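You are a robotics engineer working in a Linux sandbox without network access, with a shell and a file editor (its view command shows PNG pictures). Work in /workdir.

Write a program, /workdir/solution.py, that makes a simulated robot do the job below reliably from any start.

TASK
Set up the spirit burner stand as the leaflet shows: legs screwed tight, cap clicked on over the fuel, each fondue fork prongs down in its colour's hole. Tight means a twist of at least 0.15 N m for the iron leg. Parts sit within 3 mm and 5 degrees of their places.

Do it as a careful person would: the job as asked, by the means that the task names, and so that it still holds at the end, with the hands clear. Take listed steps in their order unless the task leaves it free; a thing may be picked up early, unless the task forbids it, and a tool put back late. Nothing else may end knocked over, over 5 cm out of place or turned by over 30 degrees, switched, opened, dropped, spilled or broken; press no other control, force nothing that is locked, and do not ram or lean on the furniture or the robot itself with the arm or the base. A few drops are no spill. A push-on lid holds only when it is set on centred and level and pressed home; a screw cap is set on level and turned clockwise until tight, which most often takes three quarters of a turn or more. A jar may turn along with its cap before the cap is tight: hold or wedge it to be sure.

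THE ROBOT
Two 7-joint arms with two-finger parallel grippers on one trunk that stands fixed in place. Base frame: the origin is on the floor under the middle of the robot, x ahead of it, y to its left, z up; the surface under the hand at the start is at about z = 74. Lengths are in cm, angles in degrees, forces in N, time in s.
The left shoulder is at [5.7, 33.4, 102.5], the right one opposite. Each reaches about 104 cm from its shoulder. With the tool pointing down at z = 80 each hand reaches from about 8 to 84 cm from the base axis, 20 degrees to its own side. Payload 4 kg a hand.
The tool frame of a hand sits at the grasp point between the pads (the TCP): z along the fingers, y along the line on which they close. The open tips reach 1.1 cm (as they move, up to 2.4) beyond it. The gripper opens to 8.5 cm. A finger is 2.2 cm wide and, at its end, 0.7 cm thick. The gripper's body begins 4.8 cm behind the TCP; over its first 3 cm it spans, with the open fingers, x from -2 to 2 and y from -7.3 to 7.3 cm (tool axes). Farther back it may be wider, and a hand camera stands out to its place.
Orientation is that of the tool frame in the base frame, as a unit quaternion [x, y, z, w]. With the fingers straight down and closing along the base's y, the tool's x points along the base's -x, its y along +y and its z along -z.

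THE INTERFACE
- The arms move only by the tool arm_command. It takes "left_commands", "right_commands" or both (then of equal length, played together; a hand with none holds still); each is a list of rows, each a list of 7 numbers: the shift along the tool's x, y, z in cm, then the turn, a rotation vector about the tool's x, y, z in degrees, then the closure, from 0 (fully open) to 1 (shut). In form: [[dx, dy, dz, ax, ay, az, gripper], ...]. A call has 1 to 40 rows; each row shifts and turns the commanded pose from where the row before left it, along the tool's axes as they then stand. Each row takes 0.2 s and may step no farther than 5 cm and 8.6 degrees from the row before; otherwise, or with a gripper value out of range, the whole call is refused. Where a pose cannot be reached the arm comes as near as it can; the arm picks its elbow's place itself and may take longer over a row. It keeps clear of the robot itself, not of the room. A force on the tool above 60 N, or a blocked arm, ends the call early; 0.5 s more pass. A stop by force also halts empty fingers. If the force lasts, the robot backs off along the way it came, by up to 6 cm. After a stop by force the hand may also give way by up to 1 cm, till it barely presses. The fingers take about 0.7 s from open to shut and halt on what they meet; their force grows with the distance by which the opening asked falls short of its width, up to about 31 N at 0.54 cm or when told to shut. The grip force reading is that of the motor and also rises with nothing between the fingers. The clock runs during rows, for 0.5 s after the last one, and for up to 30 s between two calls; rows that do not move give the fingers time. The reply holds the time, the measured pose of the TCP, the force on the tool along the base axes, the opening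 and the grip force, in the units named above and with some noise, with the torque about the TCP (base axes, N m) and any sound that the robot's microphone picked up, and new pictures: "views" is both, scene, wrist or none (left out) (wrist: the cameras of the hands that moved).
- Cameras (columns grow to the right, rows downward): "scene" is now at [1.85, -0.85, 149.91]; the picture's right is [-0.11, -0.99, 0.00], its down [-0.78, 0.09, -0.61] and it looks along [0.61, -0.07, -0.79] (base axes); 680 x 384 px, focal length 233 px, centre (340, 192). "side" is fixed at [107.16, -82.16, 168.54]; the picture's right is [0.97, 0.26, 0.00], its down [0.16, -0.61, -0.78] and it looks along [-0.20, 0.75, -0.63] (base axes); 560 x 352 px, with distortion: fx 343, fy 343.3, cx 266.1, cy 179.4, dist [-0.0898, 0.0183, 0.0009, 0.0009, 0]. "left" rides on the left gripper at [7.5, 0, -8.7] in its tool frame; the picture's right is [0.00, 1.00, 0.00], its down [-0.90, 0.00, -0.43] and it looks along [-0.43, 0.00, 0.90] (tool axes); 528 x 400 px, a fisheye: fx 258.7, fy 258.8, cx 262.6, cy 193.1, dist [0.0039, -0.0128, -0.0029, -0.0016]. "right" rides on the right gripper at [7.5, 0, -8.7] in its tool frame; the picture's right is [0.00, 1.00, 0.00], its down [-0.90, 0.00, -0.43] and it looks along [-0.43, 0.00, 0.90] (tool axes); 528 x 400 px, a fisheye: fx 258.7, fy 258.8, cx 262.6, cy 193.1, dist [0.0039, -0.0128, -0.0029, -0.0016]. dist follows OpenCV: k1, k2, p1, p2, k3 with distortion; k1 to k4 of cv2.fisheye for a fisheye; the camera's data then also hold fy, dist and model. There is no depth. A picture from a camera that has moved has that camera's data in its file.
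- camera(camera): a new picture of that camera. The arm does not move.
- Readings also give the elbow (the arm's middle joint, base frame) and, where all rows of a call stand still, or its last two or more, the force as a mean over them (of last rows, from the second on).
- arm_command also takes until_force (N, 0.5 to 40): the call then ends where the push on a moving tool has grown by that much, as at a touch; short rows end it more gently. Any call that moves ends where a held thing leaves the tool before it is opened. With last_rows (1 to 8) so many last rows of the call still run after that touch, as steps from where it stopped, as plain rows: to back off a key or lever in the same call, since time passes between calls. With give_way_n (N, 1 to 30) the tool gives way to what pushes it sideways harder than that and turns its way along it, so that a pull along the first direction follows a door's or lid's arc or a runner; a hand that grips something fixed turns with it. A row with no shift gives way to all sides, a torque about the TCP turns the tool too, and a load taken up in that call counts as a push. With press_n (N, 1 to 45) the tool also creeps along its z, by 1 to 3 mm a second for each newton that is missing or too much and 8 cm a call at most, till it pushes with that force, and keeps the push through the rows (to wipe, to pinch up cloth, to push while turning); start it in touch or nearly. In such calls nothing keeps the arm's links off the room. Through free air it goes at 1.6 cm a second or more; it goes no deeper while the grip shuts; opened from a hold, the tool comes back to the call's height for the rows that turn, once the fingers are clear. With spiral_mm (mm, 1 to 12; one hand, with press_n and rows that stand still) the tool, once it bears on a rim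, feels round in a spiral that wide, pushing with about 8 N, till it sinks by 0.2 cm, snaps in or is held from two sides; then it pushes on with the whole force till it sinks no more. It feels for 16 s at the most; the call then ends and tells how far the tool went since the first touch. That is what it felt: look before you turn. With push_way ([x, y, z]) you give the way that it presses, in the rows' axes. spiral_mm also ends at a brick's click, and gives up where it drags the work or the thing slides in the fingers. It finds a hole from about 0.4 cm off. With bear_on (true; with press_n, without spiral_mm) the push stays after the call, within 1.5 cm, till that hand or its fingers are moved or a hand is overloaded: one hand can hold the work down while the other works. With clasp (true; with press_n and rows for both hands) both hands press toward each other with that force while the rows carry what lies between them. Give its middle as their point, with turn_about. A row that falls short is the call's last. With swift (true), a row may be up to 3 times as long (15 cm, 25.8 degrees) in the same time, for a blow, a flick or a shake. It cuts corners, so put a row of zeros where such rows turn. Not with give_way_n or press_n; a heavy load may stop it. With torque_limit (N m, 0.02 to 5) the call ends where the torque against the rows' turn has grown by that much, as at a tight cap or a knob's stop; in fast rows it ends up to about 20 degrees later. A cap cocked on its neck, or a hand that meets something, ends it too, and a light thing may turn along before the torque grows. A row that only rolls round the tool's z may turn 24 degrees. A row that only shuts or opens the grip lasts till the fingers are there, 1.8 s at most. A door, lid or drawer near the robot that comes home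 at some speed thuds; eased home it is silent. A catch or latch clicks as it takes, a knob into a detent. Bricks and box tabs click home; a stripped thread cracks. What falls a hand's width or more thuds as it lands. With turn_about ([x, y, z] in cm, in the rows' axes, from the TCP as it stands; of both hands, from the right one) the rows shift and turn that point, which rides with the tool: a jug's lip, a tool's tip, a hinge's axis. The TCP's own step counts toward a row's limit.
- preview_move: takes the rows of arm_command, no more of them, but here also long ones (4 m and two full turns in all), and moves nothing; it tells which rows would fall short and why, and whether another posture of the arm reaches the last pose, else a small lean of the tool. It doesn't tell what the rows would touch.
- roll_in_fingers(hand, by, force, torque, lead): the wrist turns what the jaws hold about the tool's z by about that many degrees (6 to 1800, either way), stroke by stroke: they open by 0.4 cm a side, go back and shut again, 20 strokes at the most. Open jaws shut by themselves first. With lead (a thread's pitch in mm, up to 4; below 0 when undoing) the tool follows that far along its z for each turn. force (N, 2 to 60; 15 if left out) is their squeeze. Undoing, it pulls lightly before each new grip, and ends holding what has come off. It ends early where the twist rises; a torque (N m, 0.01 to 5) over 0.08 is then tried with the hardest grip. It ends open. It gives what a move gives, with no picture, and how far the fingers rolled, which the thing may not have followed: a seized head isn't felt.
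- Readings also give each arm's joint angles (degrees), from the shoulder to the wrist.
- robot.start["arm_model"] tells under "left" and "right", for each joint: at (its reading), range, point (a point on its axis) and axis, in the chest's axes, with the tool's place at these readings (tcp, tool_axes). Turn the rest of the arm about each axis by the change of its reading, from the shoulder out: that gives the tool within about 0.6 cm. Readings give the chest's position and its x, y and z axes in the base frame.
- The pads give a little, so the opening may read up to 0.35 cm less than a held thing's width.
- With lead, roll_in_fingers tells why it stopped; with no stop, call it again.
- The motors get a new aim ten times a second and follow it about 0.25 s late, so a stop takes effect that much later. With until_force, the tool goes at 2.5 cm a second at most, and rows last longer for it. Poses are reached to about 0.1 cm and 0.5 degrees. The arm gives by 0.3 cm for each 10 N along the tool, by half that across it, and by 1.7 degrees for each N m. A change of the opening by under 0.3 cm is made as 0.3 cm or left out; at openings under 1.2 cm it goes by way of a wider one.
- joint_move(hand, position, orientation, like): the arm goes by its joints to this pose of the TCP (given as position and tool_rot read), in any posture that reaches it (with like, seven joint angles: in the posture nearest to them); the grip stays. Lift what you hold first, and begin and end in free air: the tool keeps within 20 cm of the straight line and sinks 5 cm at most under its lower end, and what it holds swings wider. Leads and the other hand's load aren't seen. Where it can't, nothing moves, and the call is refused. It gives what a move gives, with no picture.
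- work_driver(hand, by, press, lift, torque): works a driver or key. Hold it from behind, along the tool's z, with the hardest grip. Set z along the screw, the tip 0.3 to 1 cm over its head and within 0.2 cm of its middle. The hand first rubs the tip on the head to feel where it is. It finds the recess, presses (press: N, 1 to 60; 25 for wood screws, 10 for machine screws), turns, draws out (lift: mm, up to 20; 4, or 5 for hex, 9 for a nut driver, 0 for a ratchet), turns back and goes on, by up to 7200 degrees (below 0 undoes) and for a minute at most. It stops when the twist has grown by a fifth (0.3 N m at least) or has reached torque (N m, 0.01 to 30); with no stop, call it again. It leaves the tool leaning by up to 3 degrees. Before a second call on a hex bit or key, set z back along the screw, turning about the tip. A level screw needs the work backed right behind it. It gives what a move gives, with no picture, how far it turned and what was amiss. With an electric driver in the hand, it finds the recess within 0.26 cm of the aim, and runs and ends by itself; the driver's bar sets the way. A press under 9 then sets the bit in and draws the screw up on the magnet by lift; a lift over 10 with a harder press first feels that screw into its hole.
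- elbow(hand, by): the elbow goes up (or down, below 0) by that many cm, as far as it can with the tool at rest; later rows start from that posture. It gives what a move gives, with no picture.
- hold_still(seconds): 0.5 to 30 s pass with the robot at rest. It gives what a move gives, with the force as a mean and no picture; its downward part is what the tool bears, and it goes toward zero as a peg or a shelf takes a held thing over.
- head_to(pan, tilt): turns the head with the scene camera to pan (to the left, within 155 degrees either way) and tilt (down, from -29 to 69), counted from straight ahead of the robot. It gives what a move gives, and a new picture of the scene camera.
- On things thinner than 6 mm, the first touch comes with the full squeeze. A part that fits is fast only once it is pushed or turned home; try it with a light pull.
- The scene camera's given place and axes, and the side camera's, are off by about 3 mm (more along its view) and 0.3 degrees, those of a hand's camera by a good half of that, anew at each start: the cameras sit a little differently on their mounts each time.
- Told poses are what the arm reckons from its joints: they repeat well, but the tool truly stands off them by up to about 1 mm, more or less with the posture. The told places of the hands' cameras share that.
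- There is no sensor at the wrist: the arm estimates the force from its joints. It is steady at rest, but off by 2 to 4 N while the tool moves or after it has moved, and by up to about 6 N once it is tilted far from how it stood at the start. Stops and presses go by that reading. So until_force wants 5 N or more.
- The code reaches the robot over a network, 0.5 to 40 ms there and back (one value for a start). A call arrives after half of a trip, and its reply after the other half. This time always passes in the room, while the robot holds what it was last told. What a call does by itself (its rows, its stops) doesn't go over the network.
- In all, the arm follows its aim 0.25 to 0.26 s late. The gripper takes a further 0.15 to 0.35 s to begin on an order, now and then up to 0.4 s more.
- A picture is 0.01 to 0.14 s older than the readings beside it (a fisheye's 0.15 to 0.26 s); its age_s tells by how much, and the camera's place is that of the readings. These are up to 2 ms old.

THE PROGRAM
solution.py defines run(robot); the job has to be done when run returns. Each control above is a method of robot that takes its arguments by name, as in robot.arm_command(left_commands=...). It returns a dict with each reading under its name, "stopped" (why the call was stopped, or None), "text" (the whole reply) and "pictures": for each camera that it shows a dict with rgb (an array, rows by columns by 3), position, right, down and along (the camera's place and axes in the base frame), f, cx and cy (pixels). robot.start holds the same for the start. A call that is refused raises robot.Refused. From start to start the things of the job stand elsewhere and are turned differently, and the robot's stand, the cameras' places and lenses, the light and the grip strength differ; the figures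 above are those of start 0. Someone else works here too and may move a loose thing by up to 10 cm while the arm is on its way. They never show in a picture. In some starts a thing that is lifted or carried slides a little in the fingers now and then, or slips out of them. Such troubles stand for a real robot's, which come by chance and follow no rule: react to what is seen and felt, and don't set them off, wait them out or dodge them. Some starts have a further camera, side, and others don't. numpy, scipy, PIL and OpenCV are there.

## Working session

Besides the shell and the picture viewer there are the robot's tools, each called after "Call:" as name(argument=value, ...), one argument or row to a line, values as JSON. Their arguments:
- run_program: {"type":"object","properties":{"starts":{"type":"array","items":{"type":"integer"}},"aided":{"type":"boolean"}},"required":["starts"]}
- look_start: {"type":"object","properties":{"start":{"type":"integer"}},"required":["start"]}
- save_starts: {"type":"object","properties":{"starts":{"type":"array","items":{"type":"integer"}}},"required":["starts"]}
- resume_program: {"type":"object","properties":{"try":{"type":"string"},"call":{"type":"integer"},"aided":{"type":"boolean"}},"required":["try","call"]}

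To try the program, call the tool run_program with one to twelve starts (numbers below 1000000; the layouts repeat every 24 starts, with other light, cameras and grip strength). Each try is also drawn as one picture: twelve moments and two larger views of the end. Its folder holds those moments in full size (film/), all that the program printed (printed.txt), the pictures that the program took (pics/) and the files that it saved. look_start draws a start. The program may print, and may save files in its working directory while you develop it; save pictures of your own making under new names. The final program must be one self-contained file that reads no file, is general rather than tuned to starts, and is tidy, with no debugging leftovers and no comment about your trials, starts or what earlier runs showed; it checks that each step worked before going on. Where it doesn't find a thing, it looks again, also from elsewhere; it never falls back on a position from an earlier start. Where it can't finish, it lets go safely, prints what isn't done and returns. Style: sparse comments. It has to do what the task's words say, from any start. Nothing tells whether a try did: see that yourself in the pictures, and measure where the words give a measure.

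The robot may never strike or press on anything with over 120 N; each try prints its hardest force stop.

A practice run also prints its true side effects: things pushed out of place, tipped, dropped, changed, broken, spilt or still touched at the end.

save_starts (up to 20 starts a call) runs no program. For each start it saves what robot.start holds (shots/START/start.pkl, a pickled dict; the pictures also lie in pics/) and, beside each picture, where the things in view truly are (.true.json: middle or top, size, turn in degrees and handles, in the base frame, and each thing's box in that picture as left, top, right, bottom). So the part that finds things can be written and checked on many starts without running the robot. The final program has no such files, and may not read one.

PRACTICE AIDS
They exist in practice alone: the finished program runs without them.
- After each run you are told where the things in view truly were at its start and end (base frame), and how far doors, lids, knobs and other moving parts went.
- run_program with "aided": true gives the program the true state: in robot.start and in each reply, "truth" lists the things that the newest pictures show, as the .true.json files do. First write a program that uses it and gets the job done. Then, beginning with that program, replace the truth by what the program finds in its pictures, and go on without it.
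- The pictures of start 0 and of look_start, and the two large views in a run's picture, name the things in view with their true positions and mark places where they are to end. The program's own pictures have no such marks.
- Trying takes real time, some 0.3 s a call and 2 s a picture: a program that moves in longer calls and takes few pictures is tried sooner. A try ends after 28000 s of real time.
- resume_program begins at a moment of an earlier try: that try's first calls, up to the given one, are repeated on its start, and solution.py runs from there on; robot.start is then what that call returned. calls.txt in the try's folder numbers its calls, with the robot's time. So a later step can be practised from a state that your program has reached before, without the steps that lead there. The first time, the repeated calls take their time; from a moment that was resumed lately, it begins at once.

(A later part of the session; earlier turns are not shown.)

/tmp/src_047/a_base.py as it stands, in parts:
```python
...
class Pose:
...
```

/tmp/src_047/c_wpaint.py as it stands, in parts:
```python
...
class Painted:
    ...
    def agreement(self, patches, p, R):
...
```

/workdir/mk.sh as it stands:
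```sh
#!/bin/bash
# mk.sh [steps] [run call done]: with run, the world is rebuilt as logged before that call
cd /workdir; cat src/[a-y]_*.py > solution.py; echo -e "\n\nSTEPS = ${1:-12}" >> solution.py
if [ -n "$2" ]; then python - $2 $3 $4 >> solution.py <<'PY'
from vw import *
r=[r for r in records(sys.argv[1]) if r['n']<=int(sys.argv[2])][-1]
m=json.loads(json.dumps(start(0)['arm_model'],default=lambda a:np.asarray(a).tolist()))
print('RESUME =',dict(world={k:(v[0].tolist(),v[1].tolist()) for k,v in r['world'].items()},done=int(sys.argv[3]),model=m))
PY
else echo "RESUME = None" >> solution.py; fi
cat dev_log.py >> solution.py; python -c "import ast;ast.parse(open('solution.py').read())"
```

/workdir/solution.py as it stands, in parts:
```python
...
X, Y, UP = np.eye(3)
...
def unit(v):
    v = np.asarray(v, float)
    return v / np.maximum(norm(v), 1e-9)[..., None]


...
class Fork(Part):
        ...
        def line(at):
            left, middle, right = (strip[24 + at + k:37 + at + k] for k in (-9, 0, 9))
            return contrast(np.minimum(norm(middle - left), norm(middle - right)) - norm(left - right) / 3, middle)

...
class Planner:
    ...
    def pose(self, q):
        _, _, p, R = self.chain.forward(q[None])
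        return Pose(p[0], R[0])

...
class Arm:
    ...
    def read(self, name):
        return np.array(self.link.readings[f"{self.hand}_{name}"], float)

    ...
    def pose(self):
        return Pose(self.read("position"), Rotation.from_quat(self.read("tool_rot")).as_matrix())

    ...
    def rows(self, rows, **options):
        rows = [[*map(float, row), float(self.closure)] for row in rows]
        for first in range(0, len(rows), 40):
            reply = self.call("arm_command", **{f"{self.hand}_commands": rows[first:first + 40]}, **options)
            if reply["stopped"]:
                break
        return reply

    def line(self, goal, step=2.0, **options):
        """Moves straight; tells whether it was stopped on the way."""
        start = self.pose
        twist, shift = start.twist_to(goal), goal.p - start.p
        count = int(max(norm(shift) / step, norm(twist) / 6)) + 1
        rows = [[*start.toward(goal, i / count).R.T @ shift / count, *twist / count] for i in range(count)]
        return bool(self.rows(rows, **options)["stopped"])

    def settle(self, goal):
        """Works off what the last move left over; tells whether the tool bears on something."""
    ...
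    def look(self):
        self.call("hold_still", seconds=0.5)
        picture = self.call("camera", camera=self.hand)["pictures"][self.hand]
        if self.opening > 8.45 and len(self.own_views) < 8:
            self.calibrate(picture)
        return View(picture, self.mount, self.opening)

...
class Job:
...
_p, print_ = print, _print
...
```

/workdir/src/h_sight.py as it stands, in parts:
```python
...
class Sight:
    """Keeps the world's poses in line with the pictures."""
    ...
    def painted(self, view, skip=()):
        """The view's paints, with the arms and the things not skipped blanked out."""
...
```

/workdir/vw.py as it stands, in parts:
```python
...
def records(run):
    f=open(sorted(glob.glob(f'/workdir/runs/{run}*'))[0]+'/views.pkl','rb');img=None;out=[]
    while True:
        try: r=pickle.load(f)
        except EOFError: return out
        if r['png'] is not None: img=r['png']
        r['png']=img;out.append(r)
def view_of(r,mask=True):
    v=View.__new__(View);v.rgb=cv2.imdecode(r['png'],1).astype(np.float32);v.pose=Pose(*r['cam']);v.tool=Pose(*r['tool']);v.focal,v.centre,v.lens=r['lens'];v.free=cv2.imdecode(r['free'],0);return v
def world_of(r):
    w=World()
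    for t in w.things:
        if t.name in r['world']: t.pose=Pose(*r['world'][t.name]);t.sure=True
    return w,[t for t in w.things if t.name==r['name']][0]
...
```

View /workdir/v/a.png

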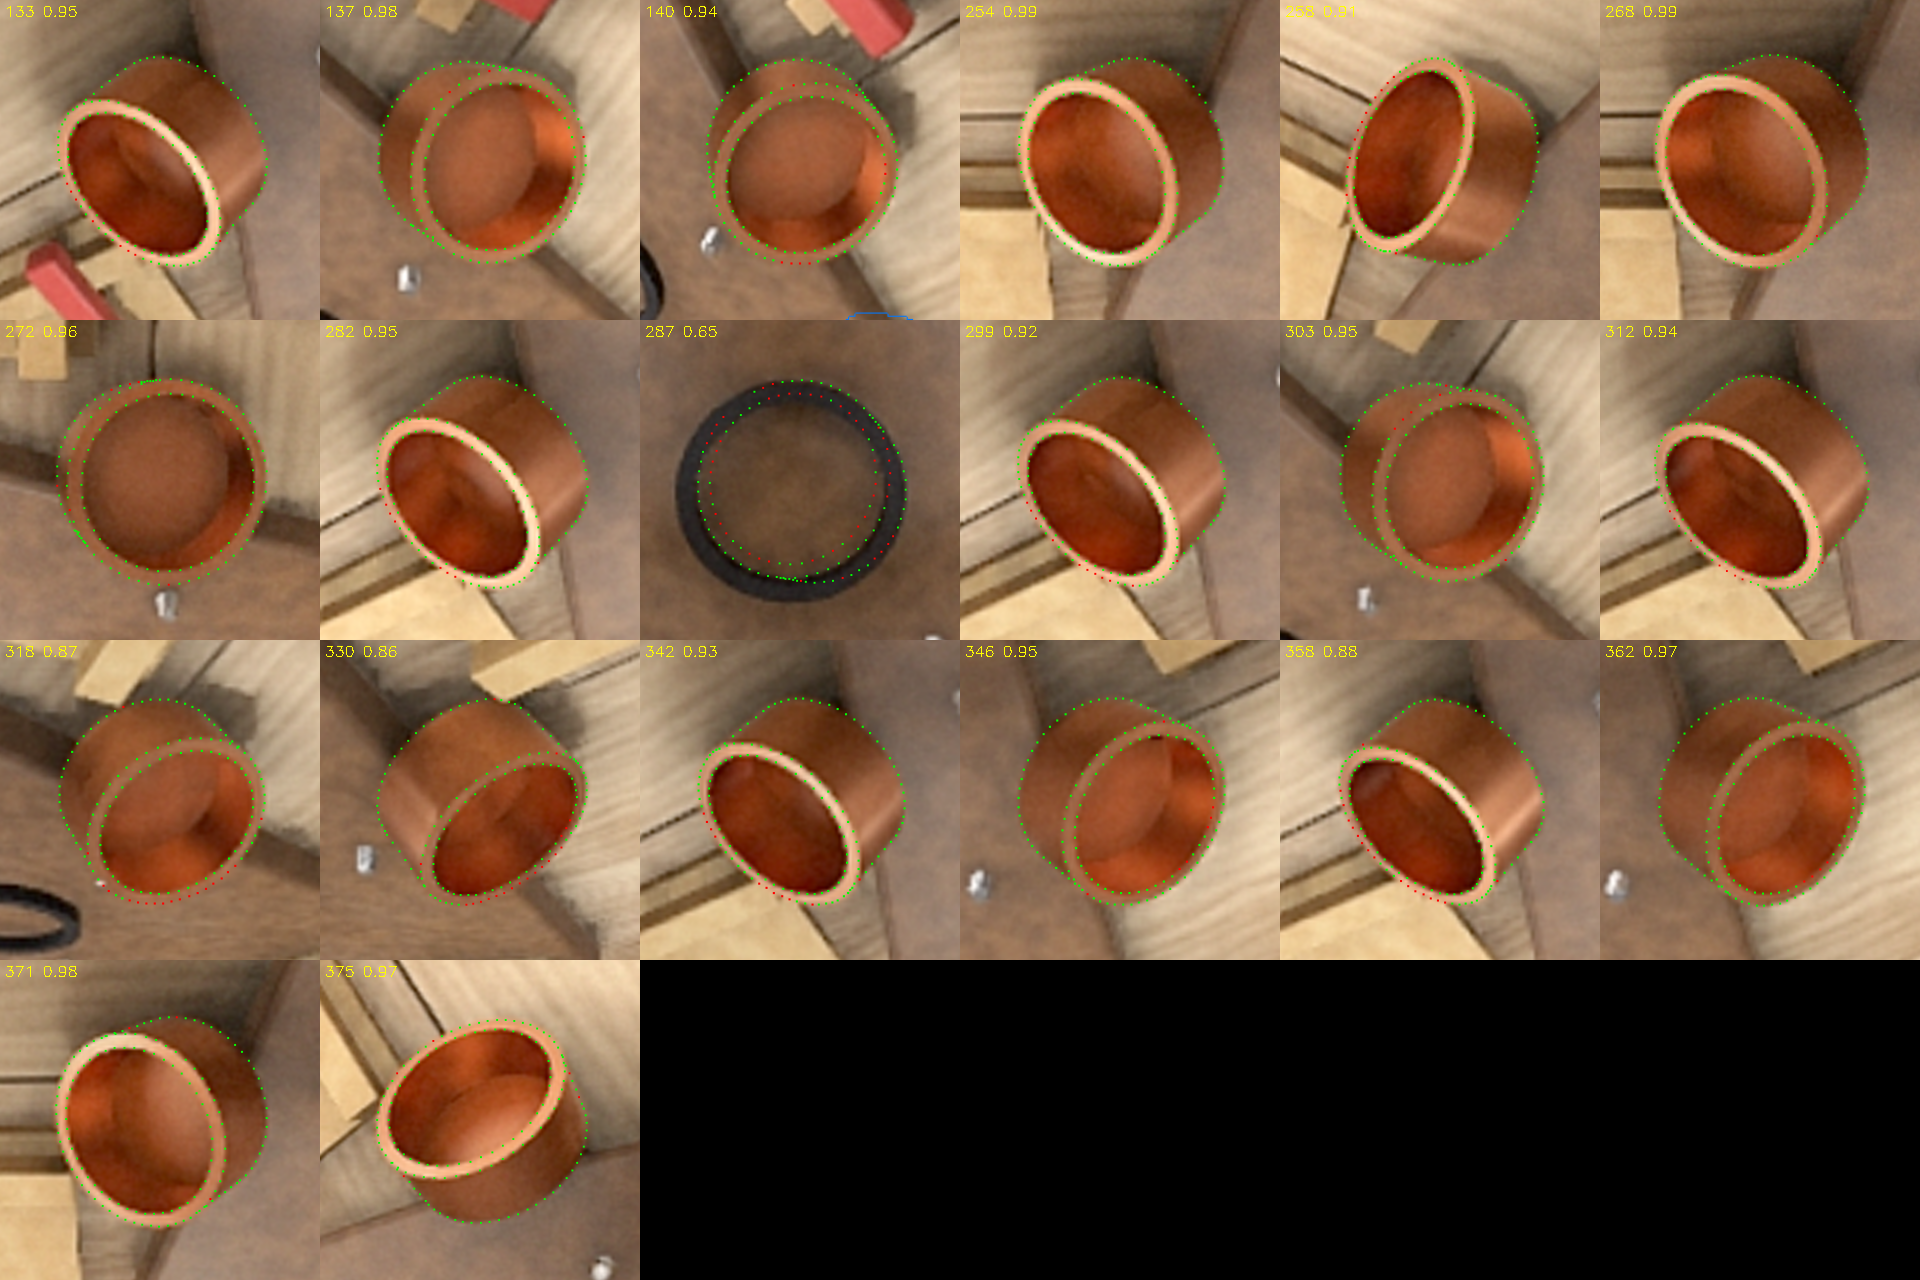

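```bash
cd /workdir && cat > t81.py <<'E'
from vw import *
res={}
for run in sys.argv[1:]:
    for r in records(run):
        if r['kind']=='locate' and r['name'][-3:] in('cup','tin','cap') and r['score']>0.7 and r['pose'][0][2]<74.2:
            w,p=world_of(r);S=Sight(w);v=view_of(r);q=Pose(*r['pose'])
            res.setdefault(r['name'],[]).append((round(float(S.painted(v,[p]).agreement(p.upright.keys[:1],q.p[None],q.R[None])[0]),2),run[-3:],r['n']))
for k,v in res.items(): print(k,len(v),sorted(v)[:8])
E
python t81.py $(ls runs | grep -E "^047_start1(4|5[0-4])|^03[89]"); grep -n -B22 -A3 "does not click" runs/047_start149/log.txt | cut -c1-200 | head -90
```

```text
burner cap 70 [(0.01, '153', 158), (0.01, '153', 161), (0.03, 't35', 25), (0.04, '147', 152), (0.06, '147', 155), (0.14, '147', 24), (0.15, '147', 149), (0.28, '153', 67)]
burner cup 59 [(0.35, 't13', 129), (0.47, 't16', 128), (0.53, 't16', 125), (0.55, '147', 71), (0.59, 't13', 63), (0.61, 't35', 99), (0.64, 'rt3', 132), (0.64, 't13', 126)]
fuel tin 63 [(0.02, '153', 120), (0.16, '147', 115), (0.16, '153', 117), (0.24, '151', 299), (0.34, '151', 296), (0.5, '154', 119), (0.55, '146', 122), (0.56, '153', 114)]
73-[312s c242]     fit burner cup aim 0.96/67 [-0.03 -0.07 -0.    0.   -0.   -0.  ] sd [0.02 0.02 0.   0.   0.   0.  ]
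74-[316s c245]     fit fuel tin hand 1.00/60 [ 0.    0.   -0.01  0.01 -0.02 -0.  ] sd [0.01 0.01 0.03 0.2  0.15 0.2 ]
75-[316s c245]     fit board aim 0.81/426 [ 0.01 -0.01 -0.   -0.   -0.   -0.05] sd [0.01 0.01 0.   0.   0.   0.06]
76-[316s c245]     fit burner cup aim 0.98/111 [-0.07 -0.07 -0.    0.   -0.   -0.  ] sd [0.01 0.02 0.   0.   0.   0.  ]
77-[324s c251]   LOWERED fuel tin 0.45 off [0.03 0.05] F [0.  1.9 3.1]
78-[328s c255]   locate fuel tin True 0.98/84 at [60.59 -2.85 79.2 ] by [0.07 0.08 0.  ] 0.0deg
79-[328s c255] DONE fuel tin [-0.   0.   2.4] 15.0 lean 0.0
80-[334s c259] leaflet 0.96 [46.07 -3.96] 0
81-[334s c259] survey unsure: [] missing: []
82-[334s c259] grasp burner cap left cost 3.3 tilt 0 to [60.52 -2.93 77.4 ]
83-[341s c264]   locate burner cap True 0.98/126 at [52.73 34.98 76.2 ] by [-0.03 -0.    0.  ] 0.0deg
84-[344s c267]   locate burner cap True 0.97/125 at [52.74 34.99 76.2 ] by [0.01 0.01 0.  ] 0.0deg
85-[347s c270]   locate burner cap True 0.97/126 at [52.73 34.98 76.2 ] by [-0.   -0.01 -0.  ] 0.0deg
86-[352s c275]   grasped 5.68
87-[354s c278]     fit burner cap hand 0.87/90 [ 0.01  0.    0.06  0.   -0.03 -0.  ] sd [0.01 0.02 0.02 0.19 0.14 0.2 ]
88-[361s c283]     fit burner cap hand 0.94/90 [ 0.   -0.    0.   -0.01 -0.02 -0.  ] sd [0.01 0.02 0.02 0.19 0.14 0.2 ]
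89-[361s c283]     fit board aim 0.90/297 [-0.02  0.08 -0.    0.    0.    0.21] sd [0.01 0.01 0.   0.   0.   0.07]
90-[361s c283]     fit burner cup aim 0.82/71 [ 0.   -0.08 -0.   -0.   -0.   -0.  ] sd [0.02 0.02 0.   0.   0.   0.  ]
91-[366s c286]     fit burner cap hand 0.91/90 [ 0.01  0.01 -0.01  0.01 -0.01  0.  ] sd [0.01 0.02 0.02 0.19 0.14 0.2 ]
92-[366s c286]     fit board aim 0.79/566 [ 0.01  0.01 -0.    0.    0.   -0.07] sd [0.01 0.01 0.   0.   0.   0.05]
93-[366s c286]     fit burner cup aim 0.80/86 [-0.   -0.08 -0.    0.   -0.   -0.  ] sd [0.02 0.02 0.   0.   0.   0.  ]
94-[374s c292]   LOWERED burner cap 0.56 off [ 0.01 -0.04] F [-0.6  1.7  1.2]
95:[378s c294] !! 378 s: the cap does not click
96-[388s c302]     fit burner cap hand 0.20/88 [-0.   -0.01 -0.04 -0.   -0.   -0.  ] sd [0.01 0.03 0.04 0.2  0.15 0.2 ]
97-[388s c302]     fit burner cap hand 0.36/89 [-0.05 -0.04 -0.04  0.02  2.79 -0.  ] sd [0.08 0.03 0.09 0.47 0.77 0.5 ]
98-[388s c302]     fit burner cap hand 0.41/92 [-0.08 -0.01 -0.31 -0.   11.09  0.  ] sd [0.07 0.03 0.09 0.44 0.67 0.5 ]
99-[388s c302]     fit burner cap hand 0.27/107 [-0.01 -0.18  0.04  0.06 -5.28  0.  ] sd [0.07 0.03 0.12 0.49 1.67 0.5 ]
100-[388s c302]     fit burner cap hand 0.35/125 [ 0.01  0.01  0.07 -0.02 -0.89 -0.  ] sd [0.08 0.04 0.12 0.47 1.35 0.5 ]
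101-[388s c302]     fit burner cap hand 0.84/79 [ 0.12 -0.01 -0.7  -0.09 -9.29 -0.01] sd [0.04 0.02 0.03 0.41 0.44 0.5 ]
102-[391s c303]   LOWERED burner cap 1.39 off [-0.02 -0.01] F [0.5 1.  2.8]
103-[395s c306] !! the burner cap met something on the way down
104-[402s c310] leaflet 0.96 [46.07 -3.96] 0
105-[402s c310] survey unsure: [('burner cap', [43.0, 24.0])] missing: []
106-[413s c315]   locate burner cap True 0.86/128 at [42.52 24.18 76.2 ] by [-0.49  0.18  0.  ] 0.0deg
107-[413s c315] grasp burner cap left cost 3.7 tilt 0 to [60.49 -2.93 77.4 ]
108-[423s c320]   locate burner cap True 0.93/125 at [42.47 24.17 76.2 ] by [-0.04 -0.02  0.  ] 0.0deg
109-[427s c323]   locate burner cap True 0.90/126 at [42.46 24.16 76.2 ] by [-0.01 -0.   -0.  ] 0.0deg
110-[431s c326]   locate burner cap True 0.97/126 at [42.45 24.16 76.2 ] by [-0.01  0.    0.  ] 0.0deg
111-[436s c331]   grasped 5.64
112-[439s c334]     fit burner cap hand 0.93/89 [-0.   -0.   -0.02 -0.    0.02 -0.  ] sd [0.01 0.01 0.02 0.19 0.14 0.2 ]
113-[447s c340]     fit burner cap hand 0.93/89 [-0.    0.01  0.   -0.    0.   -0.  ] sd [0.01 0.01 0.02 0.19 0.14 0.2 ]
114-[447s c340]     fit board aim 0.86/157 [ 0.07 -0.13 -0.   -0.    0.    0.1 ] sd [0.02 0.02 0.   0.   0.   0.21]
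115-[447s c340]     fit burner cup aim 0.93/72 [-0.05  0.05  0.   -0.   -0.    0.  ] sd [0.02 0.02 0.   0.   0.   0.  ]
116-[451s c343]     fit burner cap hand 0.92/89 [ 0.    0.   -0.    0.01  0.03 -0.  ] sd [0.01 0.01 0.02 0.19 0.14 0.2 ]
117-[451s c343]     fit board aim 0.78/295 [ 0.01  0.01 -0.   -0.   -0.    0.13] sd [0.01 0.01 0.   0.   0.   0.15]
118-[451s c343]     fit burner cup aim 0.87/86 [-0.06  0.05  0.   -0.   -0.    0.  ] sd [0.02 0.02 0.   0.   0.   0.  ]
119-[458s c349]   LOWERED burner cap 0.62 off [-0.05  0.01] F [-0.7  1.7  1.4]
120-[475s c350]   spiral ['the left tool went since the first touch: [-0.03, 0.06, -0.19]']
121:[480s c352] !! 480 s: the cap does not click
122-[489s c359]     fit burner cap hand 0.10/87 [ 0.   -0.01  0.01 -0.   -0.   -0.  ] sd [0.01 0.04 0.05 0.2  0.15 0.2 ]
123-[489s c359]     fit burner cap hand 0.25/91 [ 0.01  0.03  0.33  0.01 -1.29  0.  ] sd [0.08 0.04 0.09 0.47 0.94 0.5 ]
124-[489s c359]     fit burner cap hand 0.25/91 [ 0.01  0.03 -0.45  0.02 -1.48  0.  ] sd [0.07 0.04 0.09 0.47 0.93 0.5 ]
```

```bash
cd /workdir && sed -n 125,160p runs/047_start149/log.txt | grep -v "fit burner cap hand 0.[0-5]" | cut -c1-170; grep -h "LOWERED burner cap" runs/0[34]*/log.txt | awk '{print $6}' | sort -n | tr '\n' ' '; grep -l "does not click" runs/*/log.txt; grep -h "LOWERED fuel tin" runs/0[34]*/log.txt | awk '{print $6}' | sort -n | tr '\n' ' '; sed -n 290,296p runs/047_start149/calls.txt | cut -c1-200; python vw.py 047_start149 286f 286:cap 286:cup 302:cap 343:cup 343:cap
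```

```text
[489s c359]     fit burner cap hand 0.94/79 [ 0.15 -0.02  0.19  0.06  8.77 -0.  ] sd [0.05 0.02 0.04 0.33 0.32 0.5 ]
[492s c360]   LOWERED burner cap 1.34 off [-0.    0.04] F [-0.1  2.1  1.3]
[495s c363] !! the burner cap met something on the way down
[502s c367] leaflet 0.96 [46.07 -3.96] 0
[502s c367] survey unsure: [('burner cap', [49.0, 33.0])] missing: []
[511s c372]   locate burner cap True 0.96/127 at [49.38 32.07 76.2 ] by [ 0.39 -0.99 -0.  ] 0.0deg
[511s c372] grasp burner cap left cost 3.3 tilt 0 to [60.5  -2.92 77.4 ]
[518s c376]   locate burner cap True 0.97/126 at [49.4  32.07 76.2 ] by [ 0.02 -0.   -0.  ] 0.0deg
[523s c379]   locate burner cap True 0.88/126 at [49.38 32.08 76.2 ] by [-0.02  0.02  0.  ] 0.0deg
[527s c382]   locate burner cap True 0.96/126 at [49.38 32.08 76.2 ] by [-0.01 -0.    0.  ] 0.0deg
[532s c387]   grasped 5.6
[534s c390]     fit burner cap hand 0.96/89 [ 0.    0.   -0.    0.   -0.01  0.  ] sd [0.01 0.02 0.02 0.19 0.14 0.2 ]
[540s c395]     fit burner cap hand 0.92/89 [ 0.    0.01  0.    0.01 -0.    0.  ] sd [0.01 0.02 0.02 0.19 0.14 0.2 ]
[540s c395]     fit board aim 0.77/156 [-0.06  0.   -0.   -0.    0.   -0.45] sd [0.02 0.02 0.   0.   0.   0.17]
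[540s c395]     fit burner cup aim 0.92/72 [ 0.03  0.06  0.   -0.   -0.    0.  ] sd [0.02 0.02 0.   0.   0.   0.  ]
[544s c398]     fit burner cap hand 0.97/89 [ 0.01 -0.   -0.01 -0.    0.01 -0.  ] sd [0.01 0.01 0.02 0.19 0.14 0.2 ]
[544s c398]     fit board aim 0.78/293 [-0.    0.02 -0.   -0.    0.   -0.04] sd [0.01 0.01 0.   0.   0.   0.13]
[544s c398]     fit burner cup aim 0.86/86 [ 0.03  0.05  0.   -0.   -0.    0.  ] sd [0.02 0.02 0.   0.   0.   0.  ]
[552s c404]   LOWERED burner cap 0.11 off [-0.   -0.03] F [0.2 1.6 1.9]
[554s c405]   heard snap arm_command
[560s c410]   locate burner cap True 0.92/126 at [60.58 -2.93 79.6 ] by [0.02 0.02 0.  ] 0.0deg
[560s c410] DONE burner cap [0.  0.  3.4] 60.0 lean 0.0
[568s c415] leaflet 0.96 [46.07 -3.96] 0
[568s c415] survey unsure: [] missing: []
[568s c415] grasp leg 1 right cost 4.6 tilt 0 to [ 64.   -28.    75.25]
[581s c420]   locate leg 1 True 0.95/138 at [ 61.24 -26.95  75.25] by [-0.01 -0.01  0.  ] 0.1deg
[584s c423]   locate leg 1 True 0.86/134 at [ 61.27 -26.94  75.25] by [0.03 0.   0.  ] 0.1deg
[587s c426]   locate leg 1 True 0.62/139 at [ 61.27 -26.94  75.25] by [0.01 0.   0.  ] 0.6deg
[592s c431]   grasped 2.56
[594s c434]     fit leg 1 hand 0.54/112 [-0.01 -0.   -0.12 -0.   -0.   -0.1 ] sd [0.01 0.01 0.03 0.2  0.14 0.14]
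[594s c434]     fit leg 1 hand 0.95/111 [ 0.13 -0.   -0.29 -0.    0.92 -0.56] sd [0.02 0.01 0.04 0.5  0.42 0.14]
[603s c438]     fit leg 1 hand 0.94/109 [ 0.   -0.01 -0.01 -0.   -0.01 -0.01] sd [0.01 0.01 0.03 0.2  0.14 0.12]
[610s c444]   LOWERED leg 1 0.24 off [ 0.02 -0.01] F [ 1.1 -0.5  0.8]
-0.37 -0.22 -0.15 -0.14 -0.09 -0.07 -0.05 -0.01 -0.01 0.04 0.04 0.04 0.04 0.04 0.06 0.10 0.11 0.11 0.12 0.12 0.13 0.13 0.13 0.13 0.13 0.14 0.14 0.14 0.16 0.16 0.19 0.19 0.20 0.20 0.21 0.21 0.23 0.25 0.27 0.36 0.56 0.62 0.72 0.77 0.86 0.86 0.88 0.89 0.90 0.97 1.00 1.01 1.04 1.08 1.34 1.39 runs/020_start3/log.txt
runs/024_start7/log.txt
runs/027_start7/log.txt
runs/047_start149/log.txt
-0.35 -0.09 -0.06 -0.05 -0.03 -0.01 0.01 0.01 0.01 0.03 0.04 0.04 0.27 0.33 0.36 0.36 0.39 0.39 0.40 0.40 0.41 0.42 0.43 0.43 0.45 0.45 0.45 0.49 0.50 0.51 0.52 0.52 0.54 0.54 0.54 0.54 0.57 0.58 0.58 0.58 0.58 0.59 0.59 0.60 0.61 0.61 0.70 0.74 0.76 290 369.1 s arm_command
291 369.8 s arm_command
292 373.5 s arm_command
293 375.6 s arm_command
294 377.8 s arm_command
295 378.8 s arm_command
296 380.0 s joint_move
```

View /workdir/v/a.png

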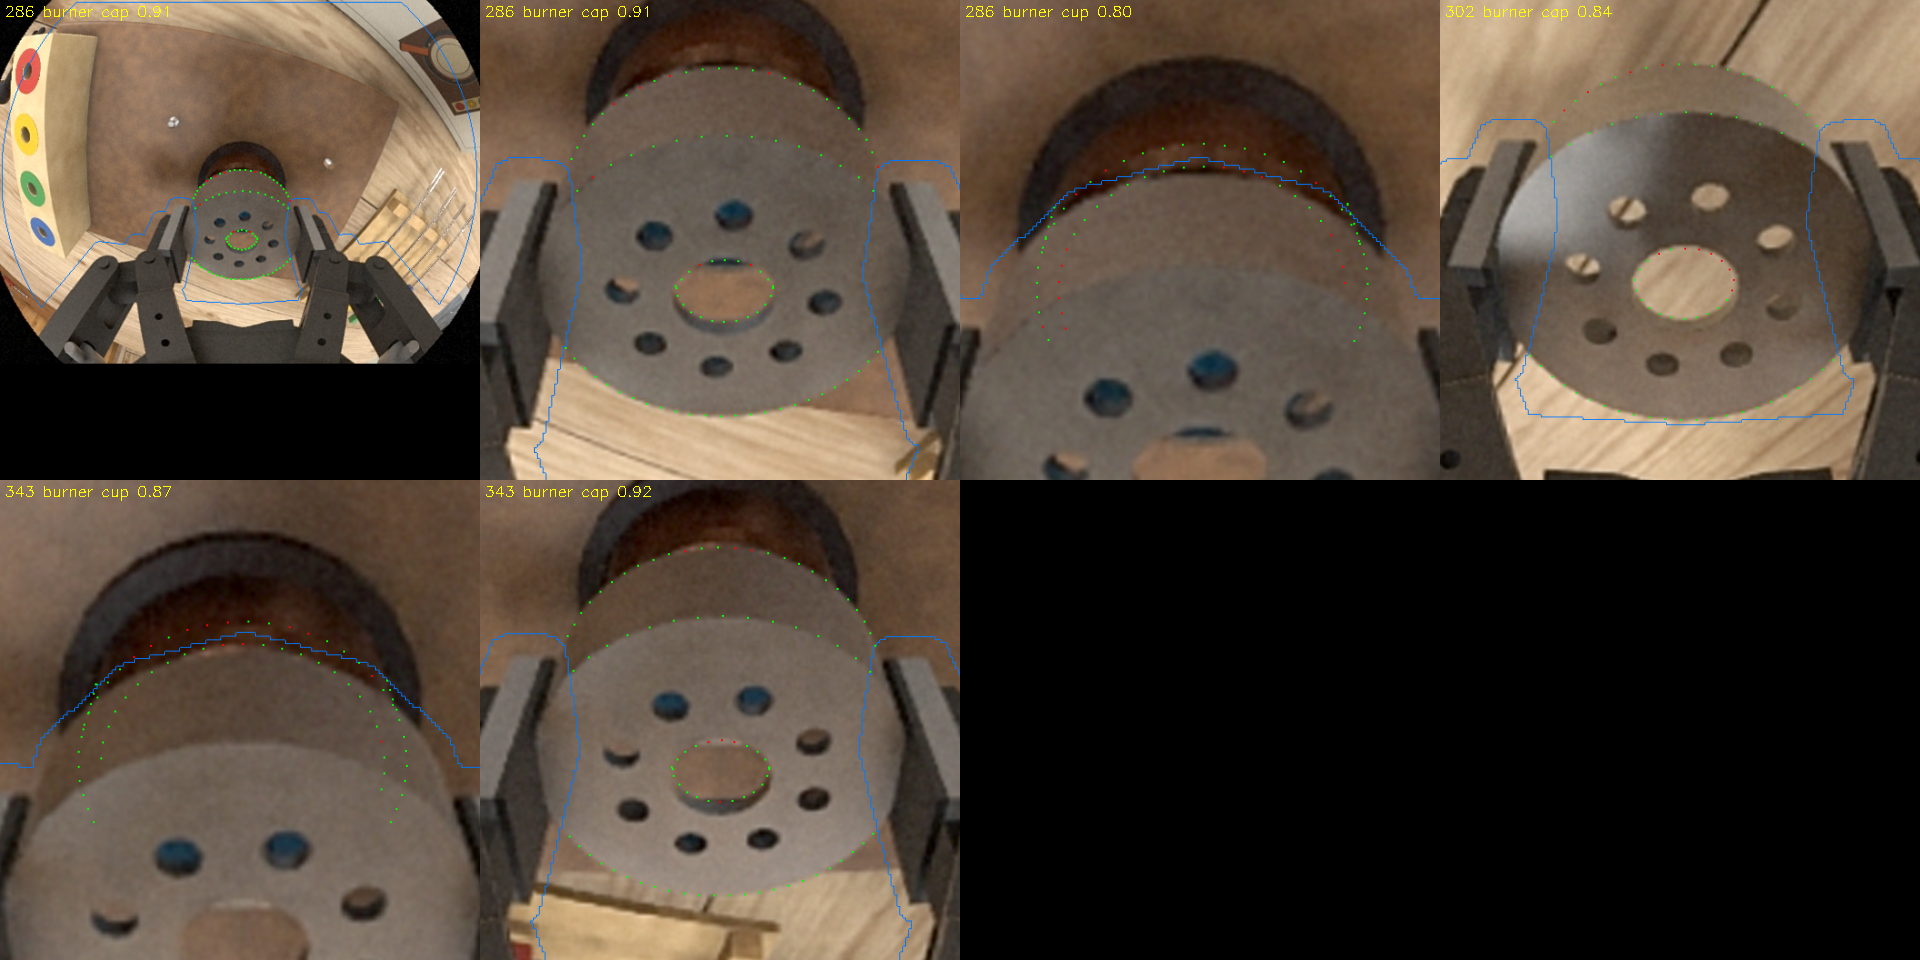

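```bash
cd /workdir && for f in runs/0[34]*/log.txt; do grep -A3 "LOWERED burner cap" $f | grep -E "LOWERED burner cap|spiral|snap|click" | sed -E "s/^\[[0-9]+s c[0-9]+\] +//; s/burner cap //; s/ F \[.*//; s/'the (left|right) tool went since the first touch: //; s/heard snap arm_command/SNAP/" | tr '\n' '|' | grep -E "spiral|LOWERED 0.[3-9]" | sed "s#^#$(basename $(dirname $f)) #" | cut -c1-260; done; sed -n 1,12p runs/047_start149/printed.txt | cut -c1-200
```

```text
030_start106 LOWERED 1.08 off [-0.07  0.04]|spiral [[-0.16, -0.02, 0.01]']|SNAP|
037_start127 LOWERED 0.88 off [0.03 0.01]|SNAP|spiral [[0.0, 0.05, -0.09]', 'stopped in row 8 (right hand): it sank and bears again, or is held from two sides; the commanded pose is now the measured one']|
037_start132 LOWERED 1.04 off [-0.02  0.01]|spiral [[-0.14, -0.09, -0.91]', 'stopped in row 8 (right hand): it sank and bears again, or is held from two sides; the commanded pose is now the measured one']|SNAP|
037_start133 LOWERED 0.72 off [ 0.04 -0.05]|spiral [[-0.03, 0.04, -0.42]', 'stopped in row 8 (right hand): it sank and bears again, or is held from two sides; the commanded pose is now the measured one']|SNAP|
037_start137 LOWERED 1.01 off [0.03 0.03]|spiral [[-0.17, 0.07, -0.94]', 'stopped in row 8 (right hand): it sank and bears again, or is held from two sides; the commanded pose is now the measured one']|SNAP|
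040_start122 LOWERED 0.86 off [ 0.01 -0.08]|spiral [[0.03, 0.15, -0.64]', 'stopped in row 8 (left hand): it sank and bears again, or is held from two sides; the commanded pose is now the measured one']|SNAP|
040_start126 LOWERED 0.77 off [ 0.07 -0.03]|spiral [[-0.06, 0.22, -0.67]', 'stopped in row 8 (left hand): it sank and bears again, or is held from two sides; the commanded pose is now the measured one']|SNAP|
043_start3 LOWERED -0.07 off [-0.02  0.01]|LOWERED 0.36 off [0.03 0.03]|LOWERED 0.20 off [0.02 0.01]|SNAP|
047_start145 LOWERED 0.90 off [ 0.03 -0.02]|spiral [[0.13, 0.24, -0.86]', 'stopped in row 8 (left hand): it sank and bears again, or is held from two sides; the commanded pose is now the measured one']|SNAP|
047_start149 LOWERED 0.56 off [ 0.01 -0.04]|!! 378 s: the cap does not click|LOWERED 1.39 off [-0.02 -0.01]|LOWERED 0.62 off [-0.05  0.01]|spiral [[-0.03, 0.06, -0.19]']|!! 480 s: the cap does not click|LOWERED 1.34 off [-0.    0.04]|LOWERED 0.11 off [-0.   -0
047_start151 LOWERED 1.00 off [0.06 0.03]|spiral [[-0.18, -0.29, 0.06]', 'stopped in row 8 (right hand): it sank and bears again, or is held from two sides; the commanded pose is now the measured one']|SNAP|
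047_start152 LOWERED 0.97 off [0.08 0.01]|spiral [[-0.15, 0.06, -0.84]', 'stopped in row 8 (right hand): it sank and bears again, or is held from two sides; the commanded pose is now the measured one']|SNAP|
047_start153 LOWERED 0.86 off [0.   0.01]|spiral [[-0.05, 0.03, -0.08]']|LOWERED 0.23 off [ 0.02 -0.  ]|SNAP|
047_start154 LOWERED 0.89 off [0.04 0.05]|spiral [[-0.15, -0.2, 0.06]', 'stopped in row 8 (right hand): it sank and bears again, or is held from two sides; the commanded pose is now the measured one']|SNAP|
378 s: the cap does not click
the burner cap met something on the way down
480 s: the cap does not click
the burner cap met something on the way down
end 1923 s, cpu 56 s, calls 1137
```

```bash
cd /workdir && grep -n -B9 -A14 "missed the board" runs/047_start151/log.txt | cut -c1-170; grep -h -A1 "grasp board" runs/0[34]*/log.txt >/dev/null; for f in runs/0[34]*/log.txt; do awk '/grasp board/{g=$0;f=1} f&&/grasped|!!/{print g, $3,$4,$5,$6,$7,$8; f=0}' $f | cut -d' ' -f5- | sed "s#^#$(basename $(dirname $f)) #"; done
```

```text
38-[195s c137]   locate board True 0.93/306 at [83.04 -9.23 76.  ] by [ 0.03 -0.02 -0.  ] 0.0deg
39-[198s c140]   locate board True 0.85/266 at [83.05 -9.25 76.  ] by [ 0.01 -0.02 -0.  ] 0.1deg
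40-[201s c143]   locate board True 0.84/185 at [83.05 -9.2  76.  ] by [ 0.    0.05 -0.  ] 0.8deg
41-[204s c145]   grasped 6.21
42-[210s c150]   locate board True 0.94/300 at [82.34 -9.12 76.  ] by [ 1.28 -1.   -0.  ] 0.5deg
43-[210s c150] grasp board right cost 1.6 tilt 12 to [64.65 -5.8  74.  ]
44-[214s c154]   locate board True 0.92/304 at [82.32 -9.12 76.  ] by [-0.02  0.   -0.  ] 0.0deg
45-[217s c157]   locate board True 0.86/263 at [82.37 -9.15 76.  ] by [ 0.06 -0.03 -0.  ] 0.1deg
46-[220s c160]   locate board True 0.76/185 at [82.37 -9.09 76.  ] by [-0.01  0.06 -0.  ] 0.8deg
47:[226s c165] !! 226 s: the fingers missed the board
48-[240s c172] leaflet 0.91 [ 44.45 -13.92] -4
49-[240s c172] survey unsure: [('board', [82.0, -9.0])] missing: []
50-[250s c177]   locate board True 0.97/378 at [82.35 -9.09 76.  ] by [-0.02  0.   -0.  ] 0.8deg
51-[250s c177] grasp board right cost 1.9 tilt 12 to [64.66 -5.76 74.  ]
52-[254s c181]   locate board True 0.95/367 at [82.35 -9.08 76.  ] by [-0.    0.01 -0.  ] 0.0deg
53-[258s c184]   locate board True 0.87/335 at [82.38 -9.09 76.  ] by [ 0.03 -0.01 -0.  ] 0.0deg
54-[261s c187]   locate board True 0.82/184 at [82.36 -9.13 76.  ] by [-0.02 -0.04 -0.  ] 0.6deg
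55-[266s c192]   grasped 6.21
56-[272s c197]   locate board True 0.93/372 at [82.86 -9.76 76.  ] by [ 2.32 -1.27  0.  ] 1.9deg
57-[272s c197] grasp board right cost 1.9 tilt 12 to [64.96 -8.79 74.  ]
58-[277s c201]   locate board True 0.92/366 at [82.89 -9.81 76.  ] by [ 0.03 -0.05 -0.  ] 0.0deg
59-[280s c204]   locate board True 0.87/330 at [82.9  -9.81 76.  ] by [ 0. -0. -0.] 0.0deg
60-[283s c207]   locate board True 0.82/187 at [82.9  -9.79 76.  ] by [ 0.01  0.02 -0.  ] 0.1deg
61-[289s c212]   grasped 6.14
030_start101 right cost 1.8 tilt 12 to [60.99 -3.85 74.  ] grasped 6.2    
030_start101 right cost 1.5 tilt 0 to [60.88 -3.89 74.  ] grasped 6.16    
030_start96 left cost 1.3 tilt 0 to [65.08 14.2  74.  ] grasped 6.15    
037_start125 left cost 1.8 tilt 12 to [61.11 -3.88 74.  ] grasped 6.21    
037_start125 left cost 1.6 tilt 12 to [60.28 -2.58 74.  ] grasped 6.16    
037_start125 left cost 1.6 tilt 12 to [60.19 -2.66 74.  ] !! 344 s: the fingers missed
037_start125 right cost 1.5 tilt 0 to [60.55 -3.85 74.  ] grasped 6.16    
037_start126 right cost 1.6 tilt 0 to [ 66.07 -13.99  74.  ] grasped 6.21    
037_start127 right cost 1.9 tilt 12 to [65.39 -8.22 74.  ] grasped 6.19    
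037_start132 left cost 1.5 tilt 0 to [61.33  1.32 74.  ] grasped 6.16    
040_start126 right cost 1.6 tilt 0 to [63.52 -7.94 74.  ] grasped 6.21    
047_start144 left cost 1.3 tilt 0 to [65.18 14.32 74.  ] grasped 6.15    
047_start145 right cost 2.1 tilt 0 to [61.45 -1.38 74.  ] grasped 6.16    
047_start149 right cost 1.8 tilt 12 to [61.02 -3.91 74.  ] grasped 6.2    
047_start149 right cost 1.4 tilt 0 to [60.44 -2.84 74.  ] grasped 6.16    
047_start150 right cost 1.4 tilt 0 to [ 66.05 -14.05  74.  ] grasped 6.2    
047_start151 right cost 2.2 tilt 12 to [65.13 -8.13 74.  ] grasped 6.21    
047_start151 right cost 1.6 tilt 12 to [64.65 -5.8  74.  ] !! 226 s: the fingers missed
047_start151 right cost 1.9 tilt 12 to [64.66 -5.76 74.  ] grasped 6.21    
047_start151 right cost 1.9 tilt 12 to [64.96 -8.79 74.  ] grasped 6.14    
```

```bash
cd /workdir && sed -n 34,38p runs/047_start151/log.txt | cut -c1-150; sed -n 132,150p runs/047_start151/calls.txt | tr '\n' ';'; cat > /tmp/dragtest.py <<'E'

def _drag_run(self):
    arm=self.arms[1]
    arm.closure=1-8.4/8.5
    def show(tag,r): _p(tag,r["stopped"],arm.pose.p,arm.opening,arm.read("force"),r["right_finger_force"])
    arm.closure=1.0
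    show("grip",arm.rows(np.zeros((2,6))))
    d=arm.pose.R.T@unit([-13,1,0])
    _p(arm.pose.R)
    for i in range(5):
        show("pull",arm.rows([[*d*0.5,0,0,0]]*2,until_force=25))
    arm.look()
Job.run=_drag_run
E
./mk.sh 1 047_start151 143 0; cat /tmp/dragtest.py >> solution.py
```

```text
[165s c117]     fit leg 2 hand 0.93/45 [ 0.    0.01 -0.01 -0.    0.   -0.01] sd [0.01 0.01 0.03 0.2  0.14 0.19]
[172s c123]   LOWERED leg 2 0.02 off [0.02 0.05] F [ 1.9  1.4 -0.1]
[176s c127]   locate leg 2 True 0.95/137 at [51.78 -0.22 75.25] by [-0.07  0.04 -0.  ] 0.9deg
[176s c127] grasp board right cost 2.2 tilt 12 to [65.13 -8.13 74.  ]
[195s c137]   locate board True 0.93/306 at [83.04 -9.23 76.  ] by [ 0.03 -0.02 -0.  ] 0.0deg
132 184.9 s arm_command;133 188.5 s joint_move;134 191.1 s joint_move;135 193.6 s joint_move;136 194.6 s hold_still;137 194.6 s camera;138 197.0 s arm_command;139 198.1 s hold_still;140 198.1 s camera;141 200.1 s arm_command;142 201.1 s hold_still;143 201.1 s camera;144 201.9 s arm_command;145 203.5 s arm_command;146 205.6 s arm_command;147 207.3 s arm_command;148 209.0 s arm_command;149 210.0 s hold_still;150 210.1 s camera;
```

Call:
resume_program(
  try="047_start151",
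  call=144,
  aided=true,
)

```text
start 151: the program ran to its end; ended at 211 s after 8 calls; force stops 0; side effects: none; picture: runs/048_start151/film.png
truly, at the start (base frame, cm): fondue board middle [81.9, -9.1, 77.5], turned -12.0 degrees; burner cup middle [52.9, 8.9, 75.2], turned -4.0 degrees; fuel tin middle [46.2, 12.6, 75.4], turned -13.0 degrees; pot ring middle [66.2, -48.0, 74.7], turned -4.0 degrees; small caquelon middle [47.9, -47.5, 77.4], turned 95.0 degrees; red dipping fork middle [68.9, 8.5, 76.1], turned 83.0 degrees; yellow dipping fork middle [69.4, 12.6, 76.1], turned 83.0 degrees; green dipping fork middle [69.9, 16.8, 76.1], turned 83.0 degrees; blue dipping fork middle [70.5, 21.0, 76.1], turned 83.0 degrees; iron leg middle [58.3, -10.3, 75.3], turned 113.0 degrees; iron leg middle [54.7, -22.5, 75.3], turned 38.0 degrees; iron leg middle [68.3, -32.5, 75.3], turned 13.0 degrees; burner cap middle [50.3, 21.8, 75.1], turned -122.0 degrees; leaflet middle [35.0, -13.4, 87.3], turned 86.0 degrees; fork rest middle [71.6, 14.5, 75.0], turned 83.0 degrees
truly, at the end (base frame, cm): fondue board middle [80.7, -8.9, 77.5], turned -12.0 degrees; burner cup middle [52.9, 8.9, 75.2], turned -4.0 degrees; fuel tin middle [46.2, 12.6, 75.4], turned -13.0 degrees; pot ring middle [66.2, -48.0, 74.7], turned -4.0 degrees; small caquelon middle [47.9, -47.5, 77.4], turned 95.0 degrees; red dipping fork middle [68.9, 8.5, 76.1], turned 83.0 degrees; yellow dipping fork middle [69.4, 12.6, 76.1], turned 83.0 degrees; green dipping fork middle [69.9, 16.8, 76.1], turned 83.0 degrees; blue dipping fork middle [70.5, 21.0, 76.1], turned 83.0 degrees; iron leg middle [51.8, -0.2, 75.3], turned -29.0 degrees; iron leg middle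 [54.7, -22.5, 75.3], turned 38.0 degrees; iron leg middle [68.3, -32.5, 75.3], turned 13.0 degrees; burner cap middle [50.3, 21.8, 75.1], turned -122.0 degrees; fork rest middle [71.6, 14.5, 75.0], turned 83.0 degrees; leaflet middle [35.0, -13.4, 87.3], turned 86.0 degrees
grip None [77.98 -8.33 78.15] 6.21 [-0.9 -4.4  1.6] 24.0
[[ 0.94  0.27  0.2 ]
 [ 0.26 -0.96  0.05]
 [ 0.21  0.   -0.98]]
pull None [77.19 -8.24 78.12] 6.21 [ 1.6 -3.6 -0.8] 24.2
pull stopped in row 2 (right hand): the held thing left the tool; the commanded pose is now the measured one [75.9  -7.09 78.96] 0.0 [-0.7 -2.3 -0.5] 19.2
pull None [74.99 -7.14 79.1 ] 0.0 [ 0.4 -2.2  0.7] 18.8
pull None [74.04 -7.12 79.03] 0.0 [-1.  -2.3  1.7] 20.1
pull None [73.   -7.   78.96] 0.0 [-2.8 -4.   0.8] 19.2
end 211 s, cpu 0 s, calls 8
```

```bash
cd /workdir && cat > /tmp/dragtest.py <<'E'

def _drag_run(self):
    arm=self.arms[1]
    arm.closure=1-8.4/8.5
    def show(tag,r): _p(tag,r["stopped"],arm.pose.p,arm.opening,arm.read("force"),r["right_finger_force"])
    g=arm.pose+0.6*unit(arm.pose.R[:,0]*[1,1,0])+-0.05*UP
    arm.line(g); arm.settle(g); _p(arm.pose.p,arm.read("force"))
    arm.closure=1.0
    show("grip",arm.rows(np.zeros((2,6))))
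    d=arm.pose.R.T@unit([-13,1,0])
    for i in range(3):
        show("pull",arm.rows([[*d*0.5,0,0,0]]*8,until_force=25))
    arm.look()
Job.run=_drag_run
E
./mk.sh 1 047_start151 143 0; cat /tmp/dragtest.py >> solution.py
```

```text
(no output)
```

Call:
resume_program(
  try="047_start151",
  call=144,
  aided=true,
)

```text
start 151: the program ran to its end; ended at 216 s after 11 calls; force stops 0; side effects: fs base is still touched; picture: runs/049_start151/film.png
truly, at the start (base frame, cm): fondue board middle [81.9, -9.1, 77.5], turned -12.0 degrees; burner cup middle [52.9, 8.9, 75.2], turned -4.0 degrees; fuel tin middle [46.2, 12.6, 75.4], turned -13.0 degrees; pot ring middle [66.2, -48.0, 74.7], turned -4.0 degrees; small caquelon middle [47.9, -47.5, 77.4], turned 95.0 degrees; red dipping fork middle [68.9, 8.5, 76.1], turned 83.0 degrees; yellow dipping fork middle [69.4, 12.6, 76.1], turned 83.0 degrees; green dipping fork middle [69.9, 16.8, 76.1], turned 83.0 degrees; blue dipping fork middle [70.5, 21.0, 76.1], turned 83.0 degrees; iron leg middle [58.3, -10.3, 75.3], turned 113.0 degrees; iron leg middle [54.7, -22.5, 75.3], turned 38.0 degrees; iron leg middle [68.3, -32.5, 75.3], turned 13.0 degrees; burner cap middle [50.3, 21.8, 75.1], turned -122.0 degrees; leaflet middle [35.0, -13.4, 87.3], turned 86.0 degrees; fork rest middle [71.6, 14.5, 75.0], turned 83.0 degrees
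truly, at the end (base frame, cm): fondue board middle [70.4, -7.8, 77.5], turned -11.0 degrees; burner cup middle [52.9, 8.9, 75.2], turned -4.0 degrees; fuel tin middle [46.2, 12.6, 75.4], turned -13.0 degrees; pot ring middle [66.2, -48.0, 74.7], turned -4.0 degrees; small caquelon middle [47.9, -47.5, 77.4], turned 95.0 degrees; red dipping fork middle [68.9, 8.5, 76.1], turned 83.0 degrees; yellow dipping fork middle [69.4, 12.6, 76.1], turned 83.0 degrees; green dipping fork middle [69.9, 16.8, 76.1], turned 83.0 degrees; blue dipping fork middle [70.5, 21.0, 76.1], turned 83.0 degrees; iron leg middle [51.8, -0.2, 75.3], turned -29.0 degrees; iron leg middle [54.7, -22.5, 75.3], turned 38.0 degrees; iron leg middle [68.3, -32.5, 75.3], turned 13.0 degrees; burner cap middle [50.3, 21.8, 75.1], turned -122.0 degrees; fork rest middle [71.6, 14.5, 75.0], turned 83.0 degrees; leaflet middle [35.0, -13.4, 87.3], turned 86.0 degrees
[78.59 -8.05 78.15] [-0.2 -3.4  0.7]
grip None [78.58 -8.15 78.18] 6.21 [ 2.3 -4.2  0.7] 23.7
pull None [74.75 -7.88 78.07] 6.21 [ 2.4 -5.1  0.9] 23.7
pull None [70.69 -7.53 78.04] 6.21 [ 2.1 -4.2 -0.1] 23.7
pull None [66.56 -7.16 77.99] 6.21 [-0.5 -1.5 -3.5] 23.4
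end 216 s, cpu 0 s, calls 11
```

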